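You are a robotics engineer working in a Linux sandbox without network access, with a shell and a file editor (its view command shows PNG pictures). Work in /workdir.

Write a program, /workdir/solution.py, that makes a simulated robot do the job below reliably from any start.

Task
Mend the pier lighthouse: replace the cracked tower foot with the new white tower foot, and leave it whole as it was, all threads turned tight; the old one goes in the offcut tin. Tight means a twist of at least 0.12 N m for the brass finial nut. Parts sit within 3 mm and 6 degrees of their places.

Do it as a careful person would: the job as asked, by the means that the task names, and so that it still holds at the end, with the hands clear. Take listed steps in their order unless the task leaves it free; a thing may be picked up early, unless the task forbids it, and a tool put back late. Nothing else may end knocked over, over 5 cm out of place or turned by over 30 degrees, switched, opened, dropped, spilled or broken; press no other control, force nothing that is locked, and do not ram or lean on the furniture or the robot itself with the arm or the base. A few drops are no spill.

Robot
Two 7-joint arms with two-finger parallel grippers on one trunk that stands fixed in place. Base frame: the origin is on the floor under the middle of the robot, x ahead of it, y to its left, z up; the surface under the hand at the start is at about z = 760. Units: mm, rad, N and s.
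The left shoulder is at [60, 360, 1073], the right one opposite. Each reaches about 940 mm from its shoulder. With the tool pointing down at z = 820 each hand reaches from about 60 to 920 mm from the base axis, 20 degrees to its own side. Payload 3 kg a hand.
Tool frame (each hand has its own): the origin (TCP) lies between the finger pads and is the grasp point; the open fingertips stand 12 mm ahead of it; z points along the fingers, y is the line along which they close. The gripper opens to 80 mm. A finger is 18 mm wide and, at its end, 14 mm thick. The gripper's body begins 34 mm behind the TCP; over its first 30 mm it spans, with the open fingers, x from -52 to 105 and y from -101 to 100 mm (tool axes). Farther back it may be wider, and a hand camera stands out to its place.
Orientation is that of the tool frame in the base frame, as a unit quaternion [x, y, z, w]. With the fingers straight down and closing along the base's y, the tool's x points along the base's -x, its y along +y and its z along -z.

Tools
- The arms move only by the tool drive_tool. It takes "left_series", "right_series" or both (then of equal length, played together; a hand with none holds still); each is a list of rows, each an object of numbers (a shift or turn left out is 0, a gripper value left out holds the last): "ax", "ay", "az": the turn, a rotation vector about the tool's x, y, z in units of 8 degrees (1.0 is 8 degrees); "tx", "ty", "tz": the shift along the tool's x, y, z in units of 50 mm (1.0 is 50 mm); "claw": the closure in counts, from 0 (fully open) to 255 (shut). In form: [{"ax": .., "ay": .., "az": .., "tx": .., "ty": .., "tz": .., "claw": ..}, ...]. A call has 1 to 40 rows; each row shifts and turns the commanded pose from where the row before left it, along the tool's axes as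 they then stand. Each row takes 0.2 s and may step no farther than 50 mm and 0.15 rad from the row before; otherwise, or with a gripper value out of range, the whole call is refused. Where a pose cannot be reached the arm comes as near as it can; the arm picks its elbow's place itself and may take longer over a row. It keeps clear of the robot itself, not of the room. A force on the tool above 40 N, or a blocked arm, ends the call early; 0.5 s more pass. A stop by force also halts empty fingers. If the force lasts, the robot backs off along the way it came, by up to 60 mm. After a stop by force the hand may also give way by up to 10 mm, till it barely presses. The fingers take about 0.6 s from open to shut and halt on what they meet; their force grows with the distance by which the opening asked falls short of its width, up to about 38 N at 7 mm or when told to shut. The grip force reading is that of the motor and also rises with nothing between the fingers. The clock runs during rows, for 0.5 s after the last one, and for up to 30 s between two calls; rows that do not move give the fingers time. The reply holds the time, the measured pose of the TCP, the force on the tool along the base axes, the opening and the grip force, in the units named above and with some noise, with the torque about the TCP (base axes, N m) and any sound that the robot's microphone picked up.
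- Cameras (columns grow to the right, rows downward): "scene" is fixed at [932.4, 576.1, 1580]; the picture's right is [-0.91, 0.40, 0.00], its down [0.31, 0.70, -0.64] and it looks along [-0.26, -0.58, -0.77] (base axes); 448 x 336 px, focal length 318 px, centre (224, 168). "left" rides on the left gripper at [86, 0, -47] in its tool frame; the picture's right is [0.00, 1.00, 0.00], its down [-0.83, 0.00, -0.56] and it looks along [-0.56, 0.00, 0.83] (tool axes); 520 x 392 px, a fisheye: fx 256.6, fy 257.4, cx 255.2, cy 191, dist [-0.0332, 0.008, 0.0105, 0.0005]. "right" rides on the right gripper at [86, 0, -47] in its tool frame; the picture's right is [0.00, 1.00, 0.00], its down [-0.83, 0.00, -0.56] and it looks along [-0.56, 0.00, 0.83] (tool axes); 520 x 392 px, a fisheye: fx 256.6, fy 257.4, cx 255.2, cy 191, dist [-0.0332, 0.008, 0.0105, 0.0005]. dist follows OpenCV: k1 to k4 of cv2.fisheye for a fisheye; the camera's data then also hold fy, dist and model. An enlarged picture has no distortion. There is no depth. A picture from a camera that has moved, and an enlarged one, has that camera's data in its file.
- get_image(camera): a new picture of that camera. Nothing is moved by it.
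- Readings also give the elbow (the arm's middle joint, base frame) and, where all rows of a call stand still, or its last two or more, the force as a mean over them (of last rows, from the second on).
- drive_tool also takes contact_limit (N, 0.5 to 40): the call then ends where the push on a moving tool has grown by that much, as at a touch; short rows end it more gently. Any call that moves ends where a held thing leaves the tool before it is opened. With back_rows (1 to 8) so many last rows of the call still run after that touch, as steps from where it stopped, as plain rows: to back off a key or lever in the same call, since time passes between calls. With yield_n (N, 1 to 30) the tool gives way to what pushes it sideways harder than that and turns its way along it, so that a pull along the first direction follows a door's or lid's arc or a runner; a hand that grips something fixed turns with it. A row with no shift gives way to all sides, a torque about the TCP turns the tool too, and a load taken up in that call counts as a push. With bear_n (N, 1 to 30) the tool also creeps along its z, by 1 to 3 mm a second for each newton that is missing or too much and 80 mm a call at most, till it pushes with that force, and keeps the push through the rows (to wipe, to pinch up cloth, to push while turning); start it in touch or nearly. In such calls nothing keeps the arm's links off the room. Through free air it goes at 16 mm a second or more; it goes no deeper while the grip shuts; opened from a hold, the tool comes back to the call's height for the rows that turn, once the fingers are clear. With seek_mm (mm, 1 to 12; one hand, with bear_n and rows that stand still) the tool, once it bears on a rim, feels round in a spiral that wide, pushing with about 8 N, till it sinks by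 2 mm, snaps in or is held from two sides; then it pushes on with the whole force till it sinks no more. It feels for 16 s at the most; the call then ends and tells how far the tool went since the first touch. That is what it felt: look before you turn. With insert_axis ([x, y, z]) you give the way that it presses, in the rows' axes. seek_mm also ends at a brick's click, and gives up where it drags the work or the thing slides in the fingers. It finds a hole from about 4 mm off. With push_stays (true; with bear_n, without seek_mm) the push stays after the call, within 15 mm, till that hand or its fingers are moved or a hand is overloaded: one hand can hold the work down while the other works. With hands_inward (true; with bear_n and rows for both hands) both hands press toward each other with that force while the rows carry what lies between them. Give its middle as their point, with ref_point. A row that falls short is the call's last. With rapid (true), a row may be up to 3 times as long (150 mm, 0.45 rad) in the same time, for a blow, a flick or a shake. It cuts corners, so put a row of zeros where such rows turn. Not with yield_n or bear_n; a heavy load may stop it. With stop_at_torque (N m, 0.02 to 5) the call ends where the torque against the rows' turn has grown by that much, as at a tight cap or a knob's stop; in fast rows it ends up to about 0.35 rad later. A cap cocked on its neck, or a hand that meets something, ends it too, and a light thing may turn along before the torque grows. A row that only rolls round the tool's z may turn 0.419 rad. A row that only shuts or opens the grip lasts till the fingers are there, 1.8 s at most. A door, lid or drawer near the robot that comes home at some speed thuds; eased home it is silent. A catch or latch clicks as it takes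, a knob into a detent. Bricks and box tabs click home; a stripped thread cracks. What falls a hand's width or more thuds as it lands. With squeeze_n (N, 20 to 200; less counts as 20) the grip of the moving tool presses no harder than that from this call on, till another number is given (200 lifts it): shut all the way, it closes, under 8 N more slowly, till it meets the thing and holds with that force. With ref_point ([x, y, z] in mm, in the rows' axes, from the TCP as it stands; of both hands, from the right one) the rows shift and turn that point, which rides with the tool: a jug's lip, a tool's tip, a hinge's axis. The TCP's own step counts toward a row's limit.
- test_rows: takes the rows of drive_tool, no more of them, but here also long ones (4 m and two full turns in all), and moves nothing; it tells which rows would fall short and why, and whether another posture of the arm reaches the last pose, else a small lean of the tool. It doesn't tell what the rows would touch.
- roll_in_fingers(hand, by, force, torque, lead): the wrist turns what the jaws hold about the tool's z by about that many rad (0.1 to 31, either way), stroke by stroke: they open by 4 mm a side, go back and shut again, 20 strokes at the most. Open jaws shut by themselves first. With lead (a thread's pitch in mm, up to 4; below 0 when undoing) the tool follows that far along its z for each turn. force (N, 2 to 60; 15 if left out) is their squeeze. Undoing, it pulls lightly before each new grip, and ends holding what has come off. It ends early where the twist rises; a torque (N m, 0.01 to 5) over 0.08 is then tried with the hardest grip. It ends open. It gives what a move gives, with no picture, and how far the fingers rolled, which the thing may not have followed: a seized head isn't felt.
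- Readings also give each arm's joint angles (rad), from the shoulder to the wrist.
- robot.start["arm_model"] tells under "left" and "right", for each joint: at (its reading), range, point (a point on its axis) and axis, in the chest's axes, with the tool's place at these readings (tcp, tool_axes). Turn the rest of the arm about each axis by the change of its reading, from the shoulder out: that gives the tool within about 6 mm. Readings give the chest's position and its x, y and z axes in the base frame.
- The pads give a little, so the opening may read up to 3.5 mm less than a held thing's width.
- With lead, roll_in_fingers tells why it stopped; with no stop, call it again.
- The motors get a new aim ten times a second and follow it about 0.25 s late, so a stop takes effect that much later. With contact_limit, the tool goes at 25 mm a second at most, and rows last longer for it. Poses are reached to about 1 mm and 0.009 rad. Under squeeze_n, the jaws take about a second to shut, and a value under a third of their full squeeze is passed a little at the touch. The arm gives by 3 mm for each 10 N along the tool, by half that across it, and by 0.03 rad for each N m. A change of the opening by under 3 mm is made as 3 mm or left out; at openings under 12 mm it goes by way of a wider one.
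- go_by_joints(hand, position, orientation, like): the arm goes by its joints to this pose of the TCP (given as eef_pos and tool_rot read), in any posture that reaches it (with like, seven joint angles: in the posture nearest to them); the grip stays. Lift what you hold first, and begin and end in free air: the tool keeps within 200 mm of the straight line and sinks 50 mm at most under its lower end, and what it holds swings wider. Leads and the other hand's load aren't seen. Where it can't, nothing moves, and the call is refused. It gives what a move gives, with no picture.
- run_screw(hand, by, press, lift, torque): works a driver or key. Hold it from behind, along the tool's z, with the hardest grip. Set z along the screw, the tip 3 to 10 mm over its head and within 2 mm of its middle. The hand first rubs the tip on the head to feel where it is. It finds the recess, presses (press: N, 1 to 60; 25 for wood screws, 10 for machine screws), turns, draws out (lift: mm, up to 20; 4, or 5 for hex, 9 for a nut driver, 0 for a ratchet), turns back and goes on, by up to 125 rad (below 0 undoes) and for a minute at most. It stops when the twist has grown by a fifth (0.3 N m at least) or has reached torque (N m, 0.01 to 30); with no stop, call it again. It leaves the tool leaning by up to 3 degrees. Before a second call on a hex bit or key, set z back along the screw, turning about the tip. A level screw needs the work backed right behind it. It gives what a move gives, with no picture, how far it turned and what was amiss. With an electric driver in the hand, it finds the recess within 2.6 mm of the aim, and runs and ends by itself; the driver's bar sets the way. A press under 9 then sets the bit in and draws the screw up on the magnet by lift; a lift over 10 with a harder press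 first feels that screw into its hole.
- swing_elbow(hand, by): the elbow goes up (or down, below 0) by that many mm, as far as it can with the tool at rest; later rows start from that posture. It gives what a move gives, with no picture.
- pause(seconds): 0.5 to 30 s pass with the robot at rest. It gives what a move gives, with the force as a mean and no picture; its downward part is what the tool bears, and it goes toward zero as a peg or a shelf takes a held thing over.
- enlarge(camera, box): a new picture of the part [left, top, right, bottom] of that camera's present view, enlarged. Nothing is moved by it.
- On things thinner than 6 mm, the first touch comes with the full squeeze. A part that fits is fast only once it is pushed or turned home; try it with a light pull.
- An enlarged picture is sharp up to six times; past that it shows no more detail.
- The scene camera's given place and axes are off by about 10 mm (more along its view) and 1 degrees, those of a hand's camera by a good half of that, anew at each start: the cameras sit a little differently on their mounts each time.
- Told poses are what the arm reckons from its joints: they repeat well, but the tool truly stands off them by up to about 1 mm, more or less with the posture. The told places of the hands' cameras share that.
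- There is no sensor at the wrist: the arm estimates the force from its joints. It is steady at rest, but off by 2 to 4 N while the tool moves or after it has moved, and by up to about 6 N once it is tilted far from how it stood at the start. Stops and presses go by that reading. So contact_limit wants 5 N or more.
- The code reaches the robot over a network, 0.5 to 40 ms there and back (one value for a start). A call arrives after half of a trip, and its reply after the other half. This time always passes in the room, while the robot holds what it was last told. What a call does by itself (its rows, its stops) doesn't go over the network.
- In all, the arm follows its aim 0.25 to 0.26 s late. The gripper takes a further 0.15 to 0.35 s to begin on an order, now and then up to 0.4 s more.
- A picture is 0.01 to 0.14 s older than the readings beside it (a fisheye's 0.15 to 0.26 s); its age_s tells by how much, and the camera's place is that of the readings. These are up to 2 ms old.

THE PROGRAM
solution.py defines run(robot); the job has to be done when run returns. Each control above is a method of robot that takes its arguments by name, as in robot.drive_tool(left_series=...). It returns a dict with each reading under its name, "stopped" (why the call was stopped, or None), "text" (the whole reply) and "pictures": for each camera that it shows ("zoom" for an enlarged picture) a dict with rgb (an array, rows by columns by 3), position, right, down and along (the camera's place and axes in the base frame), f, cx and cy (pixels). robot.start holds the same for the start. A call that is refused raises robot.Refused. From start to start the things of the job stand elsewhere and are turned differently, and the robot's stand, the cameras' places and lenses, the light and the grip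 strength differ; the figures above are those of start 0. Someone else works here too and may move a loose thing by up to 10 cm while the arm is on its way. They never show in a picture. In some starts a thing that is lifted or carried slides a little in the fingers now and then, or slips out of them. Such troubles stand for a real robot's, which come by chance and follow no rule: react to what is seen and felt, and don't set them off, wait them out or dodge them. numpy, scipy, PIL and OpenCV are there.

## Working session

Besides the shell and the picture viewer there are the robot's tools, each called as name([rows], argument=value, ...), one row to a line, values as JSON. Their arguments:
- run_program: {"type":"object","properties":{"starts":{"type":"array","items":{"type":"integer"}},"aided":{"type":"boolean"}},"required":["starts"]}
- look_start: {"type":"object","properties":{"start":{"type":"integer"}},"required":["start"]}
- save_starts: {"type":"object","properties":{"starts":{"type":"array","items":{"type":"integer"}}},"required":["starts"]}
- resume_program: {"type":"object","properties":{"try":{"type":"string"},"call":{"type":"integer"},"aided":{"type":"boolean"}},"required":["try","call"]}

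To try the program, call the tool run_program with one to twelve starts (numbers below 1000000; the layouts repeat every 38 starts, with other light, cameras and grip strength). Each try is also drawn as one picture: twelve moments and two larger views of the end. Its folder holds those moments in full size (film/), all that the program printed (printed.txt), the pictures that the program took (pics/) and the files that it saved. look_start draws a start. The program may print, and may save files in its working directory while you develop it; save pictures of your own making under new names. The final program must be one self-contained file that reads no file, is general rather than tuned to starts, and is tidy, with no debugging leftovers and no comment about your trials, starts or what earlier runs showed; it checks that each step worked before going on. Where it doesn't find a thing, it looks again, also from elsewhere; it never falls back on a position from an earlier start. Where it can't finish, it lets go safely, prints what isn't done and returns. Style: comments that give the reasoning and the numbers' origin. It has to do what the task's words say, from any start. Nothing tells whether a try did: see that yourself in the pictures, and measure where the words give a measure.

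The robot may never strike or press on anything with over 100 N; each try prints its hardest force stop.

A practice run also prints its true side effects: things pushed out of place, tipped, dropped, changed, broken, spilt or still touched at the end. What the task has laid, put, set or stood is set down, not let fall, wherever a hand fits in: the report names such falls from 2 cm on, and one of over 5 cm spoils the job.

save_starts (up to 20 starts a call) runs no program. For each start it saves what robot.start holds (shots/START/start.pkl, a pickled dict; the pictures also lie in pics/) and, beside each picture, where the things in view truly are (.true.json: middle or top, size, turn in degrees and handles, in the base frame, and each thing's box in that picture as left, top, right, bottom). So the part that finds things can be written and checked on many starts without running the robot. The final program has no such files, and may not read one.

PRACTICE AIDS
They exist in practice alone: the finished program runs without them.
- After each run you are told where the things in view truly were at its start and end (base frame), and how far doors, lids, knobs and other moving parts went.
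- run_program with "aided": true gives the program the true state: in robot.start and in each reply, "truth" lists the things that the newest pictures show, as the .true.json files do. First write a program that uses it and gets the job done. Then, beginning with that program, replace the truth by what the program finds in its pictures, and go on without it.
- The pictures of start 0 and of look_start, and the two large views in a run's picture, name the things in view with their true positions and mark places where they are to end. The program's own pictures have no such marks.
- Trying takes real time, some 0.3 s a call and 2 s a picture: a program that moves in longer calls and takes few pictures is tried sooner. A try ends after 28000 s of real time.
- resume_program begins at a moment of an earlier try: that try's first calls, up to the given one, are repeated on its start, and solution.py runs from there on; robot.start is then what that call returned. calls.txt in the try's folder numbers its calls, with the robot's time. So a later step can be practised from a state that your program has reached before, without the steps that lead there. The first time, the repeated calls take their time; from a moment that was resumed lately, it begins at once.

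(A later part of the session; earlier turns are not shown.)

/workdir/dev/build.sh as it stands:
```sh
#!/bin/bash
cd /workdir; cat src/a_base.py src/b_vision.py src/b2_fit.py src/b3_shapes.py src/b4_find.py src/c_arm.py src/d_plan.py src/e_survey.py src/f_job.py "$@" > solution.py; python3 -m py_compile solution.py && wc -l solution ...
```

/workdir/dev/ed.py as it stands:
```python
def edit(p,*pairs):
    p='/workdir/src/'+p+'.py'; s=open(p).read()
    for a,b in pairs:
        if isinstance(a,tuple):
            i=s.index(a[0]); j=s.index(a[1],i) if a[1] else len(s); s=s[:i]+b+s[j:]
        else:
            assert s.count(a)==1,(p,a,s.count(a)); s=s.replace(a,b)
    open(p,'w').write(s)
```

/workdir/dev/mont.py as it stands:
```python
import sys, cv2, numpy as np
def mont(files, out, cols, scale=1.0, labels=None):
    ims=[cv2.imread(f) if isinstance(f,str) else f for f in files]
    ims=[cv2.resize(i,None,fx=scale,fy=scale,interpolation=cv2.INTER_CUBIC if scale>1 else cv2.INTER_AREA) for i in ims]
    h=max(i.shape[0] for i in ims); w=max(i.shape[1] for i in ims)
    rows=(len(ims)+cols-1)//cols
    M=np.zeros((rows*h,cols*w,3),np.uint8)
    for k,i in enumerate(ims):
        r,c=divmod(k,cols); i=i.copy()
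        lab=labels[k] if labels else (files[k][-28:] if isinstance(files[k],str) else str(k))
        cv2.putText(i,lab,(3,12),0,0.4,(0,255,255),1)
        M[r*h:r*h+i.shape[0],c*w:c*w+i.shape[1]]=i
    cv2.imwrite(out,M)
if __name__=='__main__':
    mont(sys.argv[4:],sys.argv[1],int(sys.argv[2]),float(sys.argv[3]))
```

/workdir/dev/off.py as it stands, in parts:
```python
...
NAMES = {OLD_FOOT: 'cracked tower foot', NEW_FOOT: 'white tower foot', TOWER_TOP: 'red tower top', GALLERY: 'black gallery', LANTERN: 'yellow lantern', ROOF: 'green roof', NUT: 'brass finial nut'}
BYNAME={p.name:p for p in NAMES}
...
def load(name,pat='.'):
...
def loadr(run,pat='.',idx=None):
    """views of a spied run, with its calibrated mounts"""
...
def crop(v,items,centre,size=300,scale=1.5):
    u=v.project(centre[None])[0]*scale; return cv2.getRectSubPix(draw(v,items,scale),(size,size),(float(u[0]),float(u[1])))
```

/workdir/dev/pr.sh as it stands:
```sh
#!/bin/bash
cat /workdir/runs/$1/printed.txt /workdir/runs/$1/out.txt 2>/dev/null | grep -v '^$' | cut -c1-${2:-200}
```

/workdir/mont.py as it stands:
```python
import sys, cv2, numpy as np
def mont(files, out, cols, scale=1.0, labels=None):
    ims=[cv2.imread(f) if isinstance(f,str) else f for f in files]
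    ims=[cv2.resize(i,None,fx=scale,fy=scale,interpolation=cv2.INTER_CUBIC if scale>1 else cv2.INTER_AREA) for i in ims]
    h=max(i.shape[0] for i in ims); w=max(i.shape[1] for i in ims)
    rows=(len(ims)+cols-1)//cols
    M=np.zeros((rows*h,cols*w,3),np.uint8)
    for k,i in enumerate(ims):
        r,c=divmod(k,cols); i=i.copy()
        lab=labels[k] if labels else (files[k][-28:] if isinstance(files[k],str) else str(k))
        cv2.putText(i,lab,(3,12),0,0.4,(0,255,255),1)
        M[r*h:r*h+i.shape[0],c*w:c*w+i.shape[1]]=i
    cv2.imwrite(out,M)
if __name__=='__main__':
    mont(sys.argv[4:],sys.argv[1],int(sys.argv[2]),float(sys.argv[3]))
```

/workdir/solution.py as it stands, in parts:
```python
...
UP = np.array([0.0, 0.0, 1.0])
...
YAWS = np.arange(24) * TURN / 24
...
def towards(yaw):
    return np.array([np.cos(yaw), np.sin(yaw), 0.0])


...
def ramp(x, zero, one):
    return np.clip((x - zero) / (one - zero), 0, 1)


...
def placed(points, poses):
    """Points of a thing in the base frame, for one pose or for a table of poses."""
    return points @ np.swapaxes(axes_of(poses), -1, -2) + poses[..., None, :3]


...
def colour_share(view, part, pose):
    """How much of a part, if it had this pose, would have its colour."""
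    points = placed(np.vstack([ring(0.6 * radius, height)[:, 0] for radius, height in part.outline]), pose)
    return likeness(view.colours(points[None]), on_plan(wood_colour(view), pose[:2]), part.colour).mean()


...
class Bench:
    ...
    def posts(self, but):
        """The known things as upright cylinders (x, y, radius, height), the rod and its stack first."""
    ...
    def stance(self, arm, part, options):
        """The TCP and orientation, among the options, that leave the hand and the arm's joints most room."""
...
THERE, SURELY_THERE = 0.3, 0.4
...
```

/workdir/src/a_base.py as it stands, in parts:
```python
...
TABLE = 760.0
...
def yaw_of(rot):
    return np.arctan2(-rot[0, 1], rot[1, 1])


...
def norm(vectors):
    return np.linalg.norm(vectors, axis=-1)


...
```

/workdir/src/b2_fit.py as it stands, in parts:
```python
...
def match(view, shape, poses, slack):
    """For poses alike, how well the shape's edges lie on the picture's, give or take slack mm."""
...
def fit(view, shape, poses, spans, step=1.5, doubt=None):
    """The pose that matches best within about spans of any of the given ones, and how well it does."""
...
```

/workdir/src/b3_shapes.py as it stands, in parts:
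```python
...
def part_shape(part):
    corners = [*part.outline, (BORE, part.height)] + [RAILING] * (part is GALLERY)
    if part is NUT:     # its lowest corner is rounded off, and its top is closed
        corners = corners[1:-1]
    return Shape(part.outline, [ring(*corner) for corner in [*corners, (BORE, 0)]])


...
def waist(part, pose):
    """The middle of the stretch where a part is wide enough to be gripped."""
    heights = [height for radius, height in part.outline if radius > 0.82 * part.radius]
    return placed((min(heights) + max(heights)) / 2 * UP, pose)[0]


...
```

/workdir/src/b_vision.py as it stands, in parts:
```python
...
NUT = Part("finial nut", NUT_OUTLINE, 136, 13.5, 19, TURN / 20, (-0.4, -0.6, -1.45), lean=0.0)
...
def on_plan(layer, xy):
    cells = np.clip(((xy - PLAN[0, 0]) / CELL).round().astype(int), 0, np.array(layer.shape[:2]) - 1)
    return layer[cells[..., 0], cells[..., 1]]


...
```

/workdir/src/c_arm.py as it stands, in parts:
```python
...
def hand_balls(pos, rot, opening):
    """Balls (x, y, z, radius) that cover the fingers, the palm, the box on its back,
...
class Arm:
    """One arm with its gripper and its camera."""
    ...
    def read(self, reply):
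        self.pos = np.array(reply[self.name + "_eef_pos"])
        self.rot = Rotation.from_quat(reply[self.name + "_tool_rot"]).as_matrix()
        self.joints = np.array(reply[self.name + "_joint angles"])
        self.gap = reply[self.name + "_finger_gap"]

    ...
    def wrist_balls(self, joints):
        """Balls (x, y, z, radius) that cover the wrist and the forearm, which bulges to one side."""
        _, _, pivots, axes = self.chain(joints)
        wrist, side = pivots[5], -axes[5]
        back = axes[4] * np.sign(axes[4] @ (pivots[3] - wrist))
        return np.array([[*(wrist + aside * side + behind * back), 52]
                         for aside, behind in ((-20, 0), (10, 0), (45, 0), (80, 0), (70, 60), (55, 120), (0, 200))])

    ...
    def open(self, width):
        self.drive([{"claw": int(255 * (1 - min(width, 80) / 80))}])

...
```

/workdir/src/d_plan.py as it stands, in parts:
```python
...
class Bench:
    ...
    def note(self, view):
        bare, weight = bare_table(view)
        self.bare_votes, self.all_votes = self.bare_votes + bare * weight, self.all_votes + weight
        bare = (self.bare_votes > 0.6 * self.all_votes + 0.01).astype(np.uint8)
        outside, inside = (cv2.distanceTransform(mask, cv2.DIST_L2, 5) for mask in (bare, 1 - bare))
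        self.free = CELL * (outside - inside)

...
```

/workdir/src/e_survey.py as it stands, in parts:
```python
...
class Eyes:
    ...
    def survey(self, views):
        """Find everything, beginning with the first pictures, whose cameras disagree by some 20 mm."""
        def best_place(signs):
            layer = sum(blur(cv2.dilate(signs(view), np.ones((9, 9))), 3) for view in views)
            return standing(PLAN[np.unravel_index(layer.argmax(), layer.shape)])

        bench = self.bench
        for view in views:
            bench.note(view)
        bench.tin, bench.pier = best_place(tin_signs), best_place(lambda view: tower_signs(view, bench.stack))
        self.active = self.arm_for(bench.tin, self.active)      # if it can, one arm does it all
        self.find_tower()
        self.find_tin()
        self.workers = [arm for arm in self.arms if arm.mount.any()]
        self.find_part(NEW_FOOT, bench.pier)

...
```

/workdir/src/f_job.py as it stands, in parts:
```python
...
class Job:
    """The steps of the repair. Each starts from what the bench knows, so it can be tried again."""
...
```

```bash
cd /workdir && cat > /tmp/a.py <<'E'
import sys; sys.path.insert(0,'/workdir/dev')
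from off import *
class Rb: pass
def show(r,a,b):
    L=pickle.load(open('/workdir/runs/%s/log.pkl'%r,'rb'))
    rb=Rb(); rb.start=L[0][1]; arm=Arm(rb,'right')
    for i in range(a,b):
        l=L[i]; t=l[3]['model aircraft carrier']; arm.read(l[2]); w=arm.wrist_balls(arm.joints)
        print(i,l[0][-24:],l[4][:6],arm.pos,round(np.degrees(yaw_of(arm.rot))),round(np.degrees(np.arcsin(arm.rot[2,0]))),l[2]['right_ft_force'],t['yaw'],w[w[:,2].argmin()][:3].round(),str(l[1].get('stopped'))[:18])
show('031_start473',392,416)
show('037_start3019',739,748)
V=loadr('037_start3026',idx=[775,797,819]); ims=[]
for v in V:
    p=np.array([511.5,-156,770,np.radians(101),np.pi/2]); ims.append(crop(v,[],p[:3],330,1.8))
for v in V:
    p=np.array([511.5,-156,770,np.radians(101),np.pi/2]); p,s=fit(v,part_shape(NUT),p,(3,3,0,.1,0),1.0,(5,5,0,.2,0)); print(p,s,match(v,part_shape(NUT),p[None],.3)); ims.append(crop(v,[(part_shape(NUT),p)],p[:3],330,1.8))
cv2.imwrite('/tmp/m.png',np.vstack([np.hstack(ims[:3]),np.hstack(ims[3:])]))
E
OMP_NUM_THREADS=1 python3 /tmp/a.py
```

```text
392 k/grasp/approach:gallery test_r [ 787.5 -187.9  969.5] -75 42 [0.7, 0.0, -0.8] 90.0 [ 716. -369. 1107.] None
393 k/grasp/approach:gallery test_r [ 787.5 -187.9  969.5] -75 42 [0.7, 0.0, -0.8] 90.0 [ 716. -369. 1107.] None
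394 k/grasp/approach:gallery drive_ [ 554.2 -197.2 1020.8] 61 0 [-0.6, 0.7, -0.3] 90.0 [ 460. -272. 1227.] None
395 k/grasp/approach:gallery test_r [ 554.2 -197.2 1020.8] 61 0 [-0.6, 0.7, -0.3] 90.0 [ 460. -272. 1227.] None
396 k/grasp/approach:gallery drive_ [783.9 -58.  968.7] 135 43 [0.7, 0.5, 0.1] 90.0 [ 607.    9. 1091.] None
397 k/grasp/approach:gallery test_r [783.9 -58.  968.7] 135 43 [0.7, 0.5, 0.1] 90.0 [ 607.    9. 1091.] None
398 k/grasp/approach:gallery drive_ [784.  -57.4 969.8] 165 43 [0.5, -0.2, -0.2] 90.0 [ 582.  -56. 1070.] None
399 k/grasp/approach:gallery drive_ [784.4 -56.8 821.3] 165 43 [1.0, 1.4, 0.3] 90.0 [585. -65. 926.] None
400 grasp/watch_part:gallery drive_ [783.7 -56.2 821.2] 165 43 [1.6, 0.2, 0.2] 90.0 [584. -64. 926.] None
401 grasp/watch_part:gallery enlarg [783.7 -56.2 821.2] 165 43 [1.6, 0.2, 0.2] 90.0 [584. -64. 926.] None
402 /take/pick/grasp:gallery drive_ [783.7 -56.1 821.2] 165 43 [1.4, 0.3, -0.1] 90.0 [584. -64. 926.] None
403 /take/pick/grasp:gallery drive_ [783.  -58.5 805.9] 165 43 [0.9, -0.6, 0.5] 90.0 [583. -67. 909.] None
404 /take/pick/grasp:gallery drive_ [788.7 -57.7 799.8] 165 44 [0.7, 0.7, 0.3] 90.0 [587. -69. 901.] stopped in row 6 (
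405 /take/pick/grasp:gallery drive_ [788.8 -57.4 801.4] 165 43 [0.1, -0.1, -1.1] 90.0 [590. -67. 907.] None
406 /take/pick/grasp:gallery drive_ [787.1 -55.4 786.4] 165 43 [0.1, 0.2, -0.1] 90.0 [587. -68. 890.] stopped in row 6 (
407 /take/pick/grasp:gallery drive_ [787.2 -55.6 788.6] 165 43 [1.4, -0.7, -0.4] 90.0 [589. -66. 895.] None
408 /take/pick/grasp:gallery drive_ [783.8 -58.3 776.7] 165 43 [0.9, 0.0, 0.1] 90.0 [585. -70. 883.] None
409 /take/pick/grasp:gallery drive_ [783.6 -58.3 775.3] 165 43 [1.9, 0.2, 0.3] 90.0 [585. -71. 881.] None
410 /thread/approach:gallery drive_ [783.6 -58.8 970.8] 165 43 [0.9, 0.8, -1.2] 90.0 [ 582.  -62. 1073.] None
411 /thread/approach:gallery test_r [783.6 -58.8 970.8] 165 43 [0.9, 0.8, -1.2] 90.0 [ 582.  -62. 1073.] None
412 /thread/approach:gallery test_r [783.6 -58.8 970.8] 165 43 [0.9, 0.8, -1.2] 90.0 [ 582.  -62. 1073.] None
413 /thread/approach:gallery test_r [783.6 -58.8 970.8] 165 43 [0.9, 0.8, -1.2] 90.0 [ 582.  -62. 1073.] None
414 /thread/approach:gallery drive_ [ 556.8 -207.8 1019.1] 60 0 [1.0, 0.0, -0.8] 95.0 [ 468. -186. 1225.] None
415 /thread/approach:gallery test_r [ 556.8 -207.8 1019.1] 60 0 [1.0, 0.0, -0.8] 95.0 [ 468. -186. 1225.] None
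739 nd_up/park/approach:roof test_r [ 659.6 -219.8  968.7] -90 61 [-1.7, -3.3, -0.6] 90.0 [ 540. -403. 1063.] None
740 nd_up/park/approach:roof drive_ [ 560.2 -217.6 1020.3] 60 1 [1.6, -0.8, -0.3] 90.0 [ 470. -221. 1227.] None
741 nd_up/park/approach:roof test_r [ 560.2 -217.6 1020.3] 60 1 [1.6, -0.8, -0.3] 90.0 [ 470. -221. 1227.] None
742 nd_up/park/approach:roof drive_ [ 659.5 -159.5  970.9] 105 61 [0.8, 1.5, -2.0] 90.0 [ 544.  -26. 1113.] None
743 nd_up/park/approach:roof drive_ [ 659.9 -159.8  800.5] 105 61 [2.5, 3.5, 1.7] 90.0 [558. -31. 954.] None
744 nd_up/park/set_down:roof drive_ [ 659.6 -159.4  783.5] 104 61 [1.0, 0.8, -2.8] 90.0 [558. -30. 938.] stopped in row 11 
745 nd_up/park/set_down:roof drive_ [ 660.  -159.5  785.8] 105 61 [-0.6, 0.6, -2.9] 90.0 [557. -30. 939.] None
746 nd_up/park/set_down:roof drive_ [ 660.7 -159.1  783.5] 105 61 [0.6, 0.0, -0.1] 90.0 [558. -30. 938.] stopped in row 4 (
747 nd_up/park/set_down:roof drive_ [ 660.7 -159.   783.8] 105 61 [0.4, -0.1, 0.1] 90.0 [557. -28. 937.] None
[ 512.24 -155.61  770.      1.76    1.57] 0.3620628414223983 [0.4]
[ 511.47 -155.07  770.      1.77    1.57] 0.3756332549616313 [0.41]
[ 512.3  -156.36  770.      1.78    1.57] 0.2706450647530378 [0.4]
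```

View /tmp/m.png

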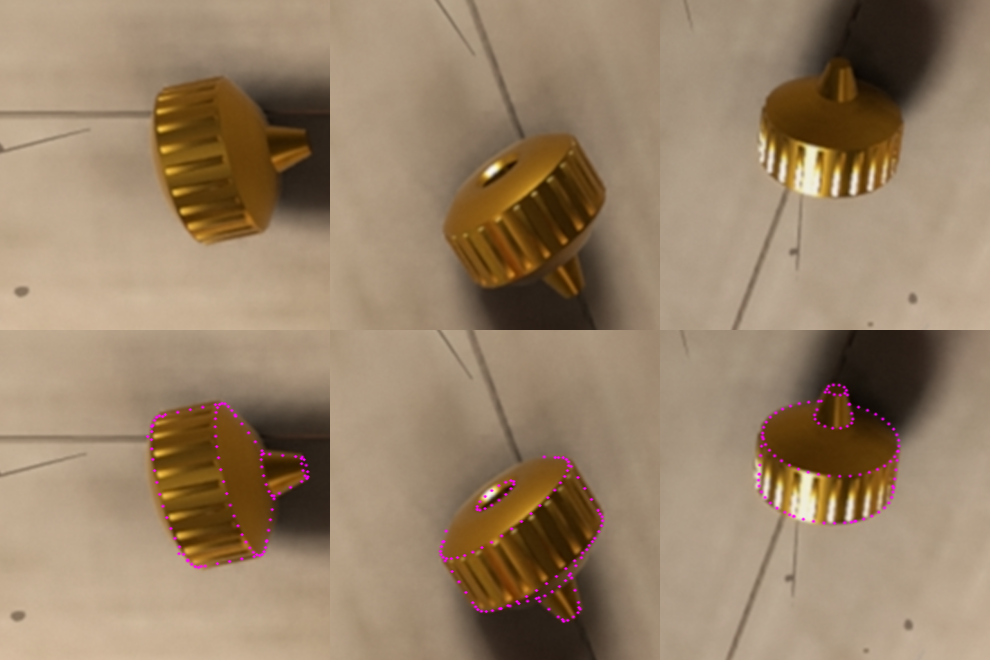

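```bash
cd /workdir && cat > /tmp/a.py <<'E'
import sys; sys.path.insert(0,'/workdir/dev')
from off import *
import collections
for f in sorted(glob.glob('/workdir/runs/03[3-7]_*/fits.pkl')):
    F=[x for x in pickle.load(open(f,'rb')) if x[1]=='find_part' and 0.26<x[4]<0.45]
    if not F: continue
    L=pickle.load(open(f.replace('fits','log'),'rb'))
    for i,_,tag,p,s in F:
        part=BYNAME[tag.split(':')[1]]; t=L[i][3][NAMES[part]]
        print(f.split('/')[3],i,part.name,'%.2f'%s,'TRUE' if norm(waist(part,p)[:2]-t['centre'][:2])<15 else 'false',round(np.degrees(p[4])),t['tilt'],p[:2].round())
E
OMP_NUM_THREADS=1 python3 /tmp/a.py | head -70; ls runs/037_start3019/pics | head -3
```

```text
033_start3008 581 lantern 0.29 false 180 90 [ 637. -354.]
033_start3008 585 lantern 0.29 false 90 90 [ 677. -119.]
033_start3008 609 lantern 0.33 false 90 90 [716. 126.]
033_start3008 701 lantern 0.27 false 90 90 [ 738. -627.]
033_start3008 713 lantern 0.31 false 90 90 [693. 666.]
033_start3013 743 finial nut 0.38 TRUE 90 90 [ 470. -197.]
033_start3013 751 finial nut 0.29 false 134 90 [572. 103.]
033_start3013 765 finial nut 0.31 TRUE 90 90 [ 471. -198.]
033_start3013 811 finial nut 0.35 TRUE 90 90 [ 472. -197.]
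033_start3013 835 finial nut 0.29 false 134 90 [921. -77.]
033_start3013 839 finial nut 0.28 false 134 90 [ 901. -227.]
033_start3013 865 finial nut 0.26 false 90 90 [913. -53.]
033_start3013 867 finial nut 0.27 false 134 90 [738. 383.]
033_start3013 871 finial nut 0.31 false 180 90 [896.  68.]
033_start3013 873 finial nut 0.33 false 134 90 [892.  16.]
033_start3019 555 lantern 0.30 TRUE 90 90 [ 786. -362.]
033_start3019 559 lantern 0.33 false 90 90 [ 616. -243.]
033_start3021 45 new foot 0.34 TRUE 0 0 [540.   5.]
033_start3021 498 lantern 0.28 false 90 90 [445.   6.]
033_start3021 532 lantern 0.28 false 90 90 [521. 105.]
033_start3021 542 lantern 0.26 false 90 90 [ 705. -308.]
033_start3024 615 roof 0.27 false 153 90 [ 582. -415.]
033_start3024 617 roof 0.27 false 90 90 [ 597. -254.]
033_start3024 843 finial nut 0.27 false 134 0 [ 898. -280.]
033_start3024 845 finial nut 0.29 false 134 0 [ 978. -119.]
033_start3024 877 finial nut 0.26 false 134 0 [980. -42.]
036_start3021 45 new foot 0.35 TRUE 0 0 [540.   5.]
036_start3021 658 finial nut 0.36 TRUE 90 90 [290. -14.]
036_start3021 686 finial nut 0.35 TRUE 90 90 [290. -14.]
036_start3021 702 finial nut 0.44 TRUE 90 90 [291. -15.]
036_start3021 765 finial nut 0.39 TRUE 180 0 [328. 130.]
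036_start3021 925 finial nut 0.39 TRUE 0 0 [450.  43.]
036_start3021 947 finial nut 0.34 TRUE 0 0 [449.  42.]
036_start3021 969 finial nut 0.40 TRUE 0 0 [450.  43.]
036_start3021 997 finial nut 0.41 TRUE 0 0 [450.  43.]
036_start3022 678 finial nut 0.28 false 134 90 [936.  -4.]
036_start3022 680 finial nut 0.28 false 90 90 [950. -78.]
036_start3022 706 finial nut 0.26 false 90 90 [976. -70.]
036_start3022 791 finial nut 0.32 TRUE 90 90 [ 709. -304.]
036_start3022 797 finial nut 0.33 false 90 90 [979. -78.]
036_start3022 799 finial nut 0.29 false 134 90 [935.  -4.]
036_start3022 813 finial nut 0.39 TRUE 90 90 [ 710. -305.]
036_start3022 916 finial nut 0.27 false 134 134 [890.  32.]
036_start3022 934 finial nut 0.26 false 90 134 [973. -72.]
036_start3022 986 finial nut 0.33 false 134 134 [889.  17.]
036_start3022 988 finial nut 0.28 false 134 134 [978. -84.]
036_start3022 1000 finial nut 0.27 false 134 134 [928. -76.]
036_start3022 1004 finial nut 0.26 false 134 134 [ 900. -227.]
036_start3023 567 roof 0.28 false 153 90 [ 538. -424.]
036_start3023 569 roof 0.28 false 153 90 [838. -61.]
036_start3023 571 roof 0.27 false 90 90 [919. -59.]
036_start3023 573 roof 0.29 false 153 90 [680. 114.]
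036_start3024 421 gallery 0.36 TRUE 90 90 [489.  75.]
036_start3024 810 finial nut 0.38 TRUE 90 90 [ 493. -328.]
036_start3024 822 finial nut 0.28 false 90 90 [951. -33.]
036_start3024 832 finial nut 0.27 false 134 90 [592.   3.]
036_start3024 854 finial nut 0.44 TRUE 90 90 [ 493. -328.]
036_start3024 923 finial nut 0.31 TRUE 134 134 [ 665. -150.]
036_start3024 1054 finial nut 0.36 TRUE 90 90 [ 695. -332.]
036_start3024 1098 finial nut 0.36 TRUE 90 90 [ 695. -332.]
036_start3024 1120 finial nut 0.36 TRUE 90 90 [ 695. -332.]
036_start3024 1168 finial nut 0.27 TRUE 90 90 [ 695. -332.]
036_start3024 1180 finial nut 0.27 false 134 90 [ 898. -280.]
036_start3024 1196 finial nut 0.26 false 90 90 [738. 331.]
036_start3024 1200 finial nut 0.27 false 90 90 [898. -34.]
036_start3024 1204 finial nut 0.28 false 134 90 [979. -43.]
036_start3025 704 finial nut 0.26 false 134 0 [887.  -7.]
036_start3025 710 finial nut 0.27 false 90 0 [687. 382.]
036_start3025 714 finial nut 0.28 false 134 0 [845.  16.]
036_start3025 728 finial nut 0.28 false 134 0 [ 850. -230.]
000_left.json
000_left.png
000_right.json
```

```bash
cd /workdir && cat > /tmp/b.py <<'E'
import sys; sys.path.insert(0,'/workdir/dev')
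from off import *
class Rb: pass
ims=[]
for r,k in (('031_start473',406),('037_start3019',744)):
    L=pickle.load(open('/workdir/runs/%s/log.pkl'%r,'rb'))
    rb=Rb(); rb.start=L[0][1]; job=Job(rb); b=job.bench
    for v in job.first_views: b.note(v)
    for v in loadr(r,'look_over'):
        if v.i<k: b.note(v)
    arm=job.arms[0]; arm.read(L[k][2]); w=arm.wrist_balls(arm.joints)
    print(np.c_[w[:,:2],w[:,2]-52-TABLE,np.clip(10-2*on_plan(b.free,w[:,:2]),0,170)].round())
    g=np.clip(10-2*b.free,0,170); im=cv2.applyColorMap((g*1.5).astype(np.uint8),cv2.COLORMAP_JET)
    for x in w: cv2.circle(im,(int((x[1]+900)/2),int((x[0]-200)/2)),26,(255,255,255),1)
    ims.append(cv2.resize(im[:400,200:650],None,fx=1.1,fy=1.1))
    for n,t in L[k][3].items():
        if 'centre' in t and 350<t['centre'][0]<640 and -500<t['centre'][1]<150 and t['foot_top_z'][1]>800: print(n,t['centre'],t['size'],t['yaw'],t['foot_top_z'])
sc=cv2.resize(L[0][1]['pictures']['scene']['rgb'][60:260,80:380,::-1],(990,660),interpolation=cv2.INTER_CUBIC)
cv2.imwrite('/tmp/m.png',np.vstack([np.hstack(ims),sc]))
E
OMP_NUM_THREADS=1 python3 /tmp/b.py
```

```text
[[ 587.  -68.   78.   16.]
 [ 600.  -89.   95.   14.]
 [ 615. -113.  115.    0.]
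 [ 631. -138.  134.    0.]
 [ 582. -127.  169.   34.]
 [ 531. -112.  200.   98.]
 [ 448.  -67.  223.  170.]]
model submarine [481.0, -15.0, 859.0] [150.0, 24.0, 34.0] 93.0 [842.0, 876.0]
model aircraft carrier [465.0, -204.0, 856.0] [563.0, 175.0, 144.0] 90.0 [784.0, 928.0]Traceback (most recent call last):
  File "/tmp/b.py", line 17, in <module>
    if 'centre' in t and 350<t['centre'][0]<640 and -500<t['centre'][1]<150 and t['foot_top_z'][1]>800: print(n,t['centre'],t['size'],t['yaw'],t['foot_top_z'])
                                                                                ~^^^^^^^^^^^^^^
KeyError: 'foot_top_z'
```

View /tmp/m.png

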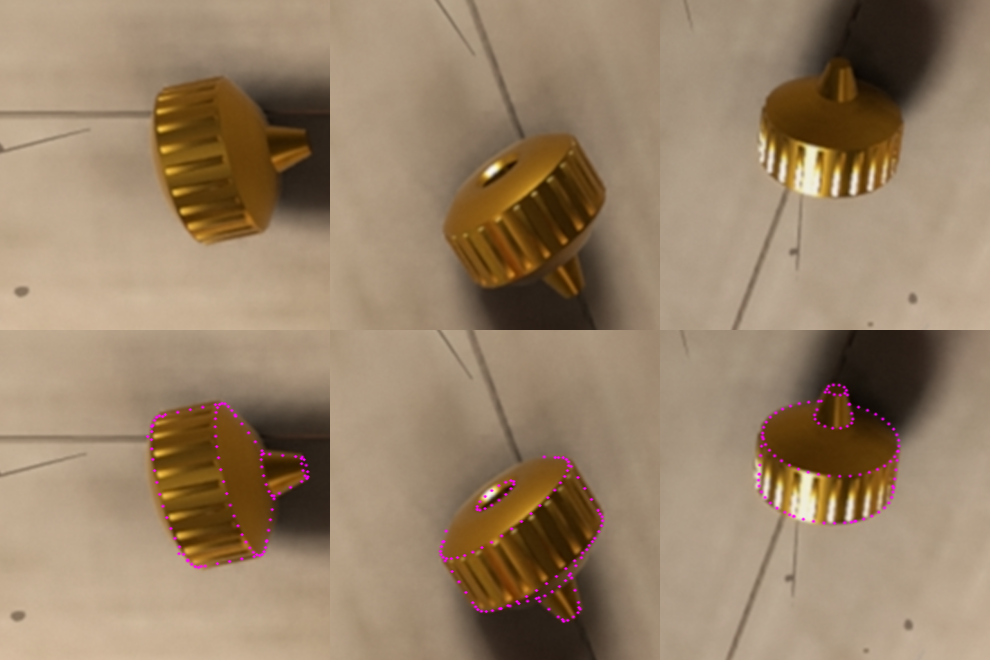

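```bash
cd /workdir && sed -i "s/if 'centre' in t and/if 'foot_top_z' in t and 'centre' in t and/" /tmp/b.py && OMP_NUM_THREADS=1 python3 /tmp/b.py
```

```text
[[ 587.  -68.   78.   16.]
 [ 600.  -89.   95.   14.]
 [ 615. -113.  115.    0.]
 [ 631. -138.  134.    0.]
 [ 582. -127.  169.   34.]
 [ 531. -112.  200.   98.]
 [ 448.  -67.  223.  170.]]
model submarine [481.0, -15.0, 859.0] [150.0, 24.0, 34.0] 93.0 [842.0, 876.0]
model aircraft carrier [465.0, -204.0, 856.0] [563.0, 175.0, 144.0] 90.0 [784.0, 928.0]
[[ 558.  -30.  126.   89.]
 [ 584.  -32.  141.   74.]
 [ 615.  -34.  158.   63.]
 [ 645.  -36.  175.   52.]
 [ 608.  -63.  216.   30.]
 [ 567.  -89.  254.   22.]
 [ 482. -122.  288.  170.]]
model aircraft carrier [465.0, -204.0, 856.0] [563.0, 175.0, 144.0] 90.0 [784.0, 928.0]
model submarine [481.0, -15.0, 859.0] [150.0, 24.0, 34.0] 93.0 [842.0, 876.0]
```

View /tmp/m.png

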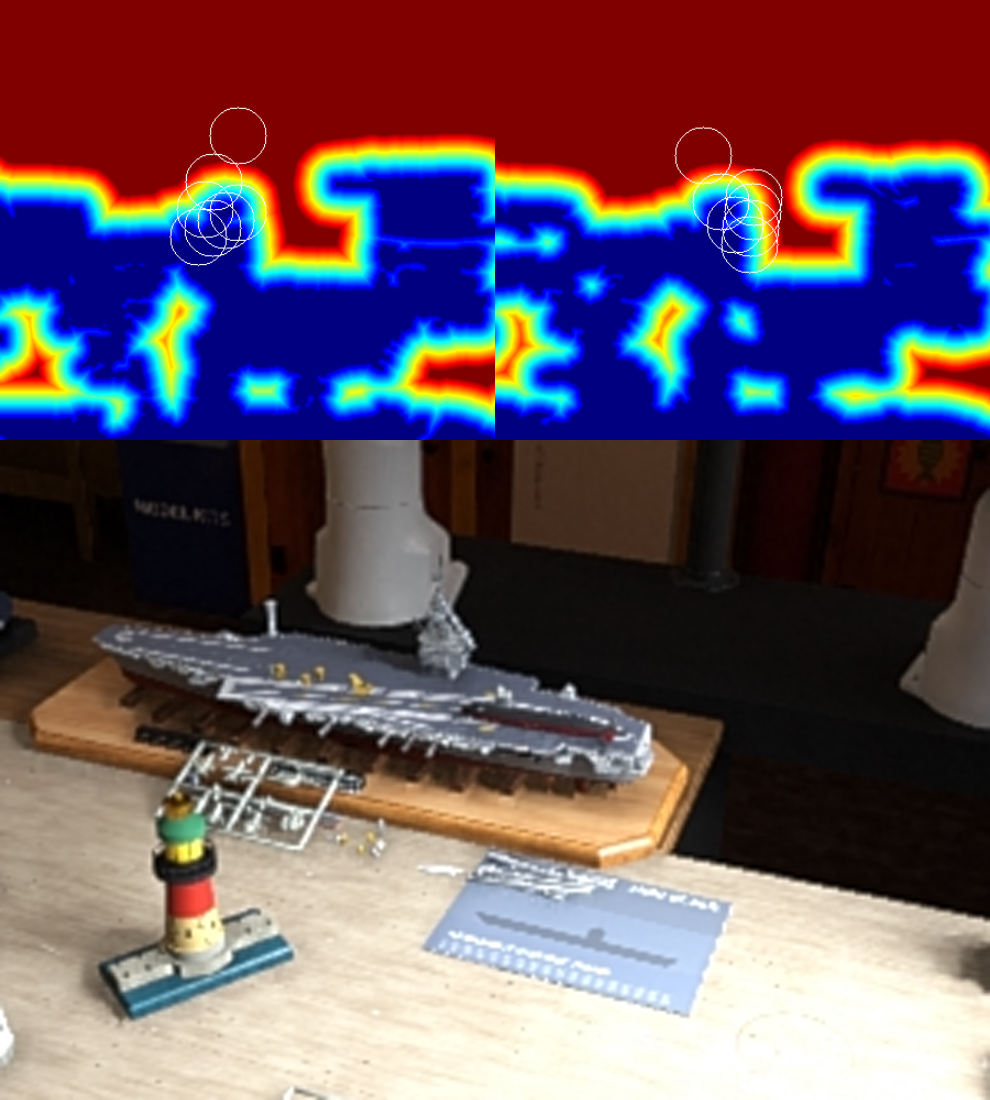

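```bash
cd /workdir && cat > dev/clr.py <<'E'
import sys; sys.path.insert(0,'/workdir/dev')
from off import *
class Rb: pass
for pat in sys.argv[1:]:
  for f in sorted(glob.glob('/workdir/runs/%s_*/log.pkl'%pat)):
    r=f.split('/')[3]
    if int(r.split('start')[1])%38 not in (0,17,37): continue
    L=pickle.load(open(f,'rb')); rb=Rb(); rb.start=L[0][1]; out={}
    for h in ('right','left'):
        arm=Arm(rb,h)
        for i,l in enumerate(L):
            arm.read(l[2])
            if arm.pos[2]>900: continue
            for kind,b in (('w',arm.wrist_balls(arm.joints)),('h',hand_balls(arm.pos,arm.rot,arm.gap))):
                d=(norm(np.maximum(abs(b[:,:3]-[465,-204,760])-[87,281,85],0))-b[:,3]).min()
                k=l[0].split('/')[0][:4]+':'+l[0].split(':')[1][:5]+h[0]+kind; out[k]=min(out.get(k,999),d)
    print(r,' '.join('%s %d'%kv for kv in sorted(out.items(),key=lambda kv:kv[1])[:4]))
E
OMP_NUM_THREADS=1 python3 dev/clr.py 029 030 031
```

```text
029_start380 take:roofrh -4 take:lanterh 0 take:gallerh 34 take:roofrw 62
029_start397 put_:roofrh 7 take:roofrh 7 take:lanterh 14 put_:lanterh 23
029_start417 take:lanterh 5 put_:lanterh 5 take:gallerh 11 take:roofrw 24
030_start3001 put_:gallerh 12 take:gallerh 13 take:red trh 18 put_:lanterh 24
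030_start3002 put_:finiarh 5 take:finiarh 10 take:roofrh 16 put_:roofrh 34
030_start380 take:roofrh -4 put_:roofrh -4 take:lanterh 0 put_:lanterh 7
030_start418 put_:roofrh -35 put_:roofrw -31 take:red trh -7 put_:finiarh 5
030_start435 take:roofrh -5 put_:roofrh -4 take:lanterh 0 take:red trh 4
030_start455 put_:gallerh -4 take:gallerh -3 take:red trh -1 find:roofrh 8
031_start418 disc:crackrh -13 take:finiarh 4 disc:cracklh 4 put_:finiarh 5
031_start455 take:finiarh 5 put_:roofrh 6 take:roofrh 7 put_:finiarh 11
031_start456 take:roofrh -5 take:lanterh 0 put_:red trw 5 take:red trw 7
031_start473 put_:gallerw -3 take:finiarh 13 put_:finiarh 15 take:roofrh 19
031_start493 put_:lanterh 12 take:lanterh 12 take:gallerh 22 take:roofrw 23
```

```bash
cd /workdir && ls -la src dev/clr.py && sed -n '/def crowding/,/def stance/p' src/d_plan.py && sed -n '/def find_part/,/def watch_tower/p' src/e_survey.py; for r in 030_start380 030_start418 031_start418 031_start473; do echo == $r; dev/pr.sh $r 120 | grep " at " | grep -v "lift_off\|thread" | sed -E 's/.* at [a-z_/]*\/([a-z_]+)\/approach:/\1 /' | tr '\n' ';' | cut -c1-900; echo; done
```

```text
-rw-r--r-- 1 agent agent  866 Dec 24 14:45 dev/clr.py

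src:
total 96
drwxr-xr-x  2 agent agent  4096 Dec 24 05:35 .
drwxr-xr-x 11 agent agent  4096 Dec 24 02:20 ..
-rw-r--r--  1 agent agent  2510 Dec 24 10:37 a_base.py
-rw-r--r--  1 agent agent  7602 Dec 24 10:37 b2_fit.py
-rw-r--r--  1 agent agent  4647 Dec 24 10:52 b3_shapes.py
-rw-r--r--  1 agent agent  3759 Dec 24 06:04 b4_find.py
-rw-r--r--  1 agent agent  7044 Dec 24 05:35 b_vision.py
-rw-r--r--  1 agent agent 12435 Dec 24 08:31 c_arm.py
-rw-r--r--  1 agent agent  5019 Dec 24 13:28 d_plan.py
-rw-r--r--  1 agent agent  8579 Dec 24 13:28 e_survey.py
-rw-r--r--  1 agent agent 18281 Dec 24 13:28 f_job.py
    def crowding(self, balls, posts, pos):
        """A cost for coming within 15 mm of known things, and a milder one for the others,
        which are taken to be the taller the wider they are."""
        if norm(pos[:2] - self.pier[:2]) < 10:      # working on the tower itself
            posts = posts[2:]
        beside = np.maximum(norm(balls[:, None, :2] - posts[:, :2]) - posts[:, 2], 0)
        above = np.maximum(balls[:, 2:3] - TABLE - posts[:, 3], 0)
        room = (np.hypot(beside, above) - balls[:, 3:]).min()
        unknown = (beside.min(1) > 45) & (norm(balls[:, :2] - pos[:2]) > 45)
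        guessed = np.clip(10 - 2 * on_plan(self.free, balls[:, :2]), 0, 170) * unknown
        return (max(15 - room, 0) / 5) ** 2 + 3 * ramp(TABLE + guessed - balls[:, 2] + balls[:, 3], 0, 40).max()

    def stance(self, arm, part, options):
    def find_part(self, part, near):
        """Find a part that isn't where it was: back on the rod, or on the table whichever way up."""
        bench, shape, looked_at = self.bench, part_shape(part), None
        its_turn = part.seat == OLD_FOOT.seat + sum(below.height for below in bench.stack)
        for wide, xy in self.likely_places(part.name, near, lambda view: part_signs(view, part)):
            if its_turn and wide is not looked_at and norm(near[:2] - bench.pier[:2]) < 60:
                looked_at = wide
                if self.height_on_rod(wide.arm.look_at(cage(bench.pier, 30, 20, 160)), part) is not None:
                    return bench.stack.append(part)
            if any(norm(xy - pose[:2]) < 25 for pose in [bench.pier, *bench.places.values()]):
                continue
            view = wide.arm.look_at(cage(xy, part.radius + 20, 0, part.height))
            pose, score = fit(view, shape, resting_poses(part, xy), (15, 15, 0, 0, 0), 1.0, (5, 5, 0, 0.2, 0))
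            if score > SURELY_THERE and colour_share(wide, part, pose) > 0.15:
                bench.places[part] = pose
                return

    def watch_tower(self, arm, also=(), turned=(-0.3, 0, 0.3)):
== 030_start380
park finial nut [ 680. -340.  774.] -163 j4 1.88;park roof [ 640. -400.  776.] -75 j4 1.79;park lantern [ 640. -480.  783.] -75 j4 1.67;park gallery [ 760. -300.  776.] -75 j4 1.26;park red tower top [780. -40. 784.] 135 j4 1.12;park cracked foot [800.  40. 790.] -165 j4 1.16;grasp cracked foot [801.  40. 790.] 90 j4 1.09;325 497.8 at discard/approach:cracked foot [851. 311. 790.] 175 j4 1.71;grasp new foot [ 915. -247.  790.] -135 j4 1.02;grasp red tower top [782. -40. 784.] 136 j4 1.15;grasp gallery [ 760. -302.  776.] -75 j4 1.27;grasp lantern [ 640. -480.  783.] -89 j4 1.80;grasp roof [ 641. -401.  776.] -75 j4 1.79;grasp finial nut [ 680. -340.  774.] -75 j4 1.94;

== 030_start418
park finial nut [ 660. -400.  774.] -118 j4 1.91;park roof [ 620. -460.  776.] -60 j4 1.65;park lantern [780. -40. 783.] 135 j4 1.11;park gallery [ 620. -540.  776.] 45 j4 1.61;park red tower top [ 680. -480.  784.] -165 j4 2.10;park cracked foot [800.  40. 790.] -165 j4 1.16;grasp cracked foot [800.  40. 790.] 90 j4 1.11;327 502.8 at discard/approach:cracked foot [851. 310. 790.] -171 j4 1.67;grasp new foot [ 916. -247.  790.] -135 j4 1.01;grasp red tower top [ 681. -481.  784.] -165 j4 2.08;grasp red tower top [ 682. -481.  784.] 135 j4 2.04;grasp gallery [ 620. -541.  776.] 0 j4 1.28;grasp lantern [782. -41. 783.] 135 j4 1.14;grasp roof [ 620. -460.  776.] 135 j4 1.95;grasp finial nut [ 660. -400.  774.] -105 j4 2.02;

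== 031_start418
park finial nut [ 660. -400.  774.] -103 j4 2.01;park roof [ 620. -460.  776.] -60 j4 1.64;park lantern [780. -40. 783.] 135 j4 1.12;park gallery [ 760. -340.  776.] 150 j4 1.77;park red tower top [800.  40. 784.] -165 j4 1.15;park cracked foot [ 660. -100.  790.] 150 j4 1.90;grasp cracked foot [ 660. -100.  790.] 90 j4 1.57;333 514.3 at discard/approach:cracked foot [851. 312. 790.] 176 j4 1.68;grasp new foot [ 916. -247.  790.] -135 j4 1.01;grasp red tower top [799.  40. 784.] 90 j4 1.11;park red tower top [800.  40. 784.] 90 j4 1.09;grasp red tower top [799.  40. 784.] -165 j4 1.19;grasp gallery [ 760. -341.  776.] 150 j4 1.79;grasp lantern [781. -41. 783.] 136 j4 1.16;grasp roof [ 621. -461.  776.] -60 j4 1.65;grasp finial nut [ 660. -399.  774.] -75 j4 2.02;

== 031_start473
park finial nut [ 660. -480.  774.] -123 j4 1.86;park roof [ 640. -400.  776.] -45 j4 1.50;park lantern [ 740. -320.  783.] -60 j4 1.13;park gallery [780. -60. 776.] 135 j4 1.18;park red tower top [ 680. -340.  784.] -75 j4 1.69;park cracked foot [780.  20. 790.] -165 j4 1.32;grasp cracked foot [780.  19. 790.] 75 j4 0.92;319 484.6 at discard/approach:cracked foot [851. 310. 790.] 175 j4 1.71;grasp new foot [ 925. -276.  790.] -135 j4 0.85;grasp red tower top [ 680. -340.  784.] -75 j4 1.60;grasp gallery [784. -57. 776.] 165 j4 1.55;grasp lantern [ 741. -321.  783.] -61 j4 1.08;grasp roof [ 640. -399.  776.] -45 j4 1.42;grasp finial nut [ 660. -480.  774.] -45 j4 1.87;
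```

```bash
cd /workdir/dev && cp -r ../src /workdir/dev/src_before_rim && python3 - <<'E'
from ed import edit
edit('d_plan', (('        unknown = (beside.min(1) > 45)', '    def stance('),
'''        rims = balls[:, :2] + 0.8 * balls[:, 3:] * np.array([[towards(yaw)[:2]] for yaw in YAWS[::4]])
        known = ((norm(rims[..., None, :] - posts[:, :2]) - posts[:, 2]).min(-1) < 45) | (norm(rims - pos[:2]) < 45)
        guessed = np.clip(10 - 2 * on_plan(self.free, rims), 0, 170) * ~known
        return (max(15 - room, 0) / 5) ** 2 + 6 * ramp(TABLE + guessed - balls[:, 2] + balls[:, 3], 0, 80).max()

'''))
edit('e_survey',
('''        """Find a part that isn't where it was: back on the rod, or on the table whichever way up."""
        bench, shape, looked_at = self.bench, part_shape(part), None
''', '''        """Find a part that isn't where it was: back on the rod, or on the table whichever way up.
        A weak match counts once a picture from elsewhere shows both its ends in the same places."""
        bench, shape, looked_at, hints = self.bench, part_shape(part), None, []
'''),
('''            if score > SURELY_THERE and colour_share(wide, part, pose) > 0.15:
                bench.places[part] = pose
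                return
''', '''            if score > THERE and colour_share(wide, part, pose) > 0.15:
                ends = placed(np.outer((0, part.height), UP), pose)
                if score > SURELY_THERE or any(by is not wide and norm(ends - seen).max() < 3 for by, seen in hints):
                    bench.places[part] = pose
                    return
                hints.append((wide, ends))
'''))
E
cd ..; ls dev; dev/build.sh; awk 'length>120' solution.py
```

```text
a3.py
a4.py
a5.py
aided_job.py
build.sh
c1.py
c2.py
c3.py
c4.py
calls.py
clr.py
d1.py
d2.py
drift.py
drops.py
e1.py
e10.py
e2.py
e3.py
e4.py
e5.py
e6.py
e7.py
e8.py
e9.py
ed.py
f1.py
fault.py
fault2.py
final_v1.py
fl.py
fl1.py
fl2.py
fl3.py
fl4.py
fl5.py
fs.sh
g1.py
g2.py
geo.py
h1.py
h2.py
h3.py
hd.py
kin.py
layouts.py
lib0.py
mc.py
mc2.py
mkset.py
mont.py
n3008.png
nut.py
nut2.py
o1.py
o2.py
off.py
p1.py
p2.py
p3.py
pr.sh
q2.py
q3.py
q4.py
q5.py
q6.py
q7.py
s2.py
sc.py
showlog.py
spy.py
src_before_rim
sum.sh
t1.py
t2.py
t3.py
t3008.py
t4.py
t418.py
t5.py
tcrowd.py
tight.py
tq.py
ts.py
v
vis0.py
vis1.py
w.py
w0.py
w1.py
w2.py
w3.py
w4.py
x1.py
x2.py
x3.py
x_lean.py
x_roll.py
1389 solution.py
```

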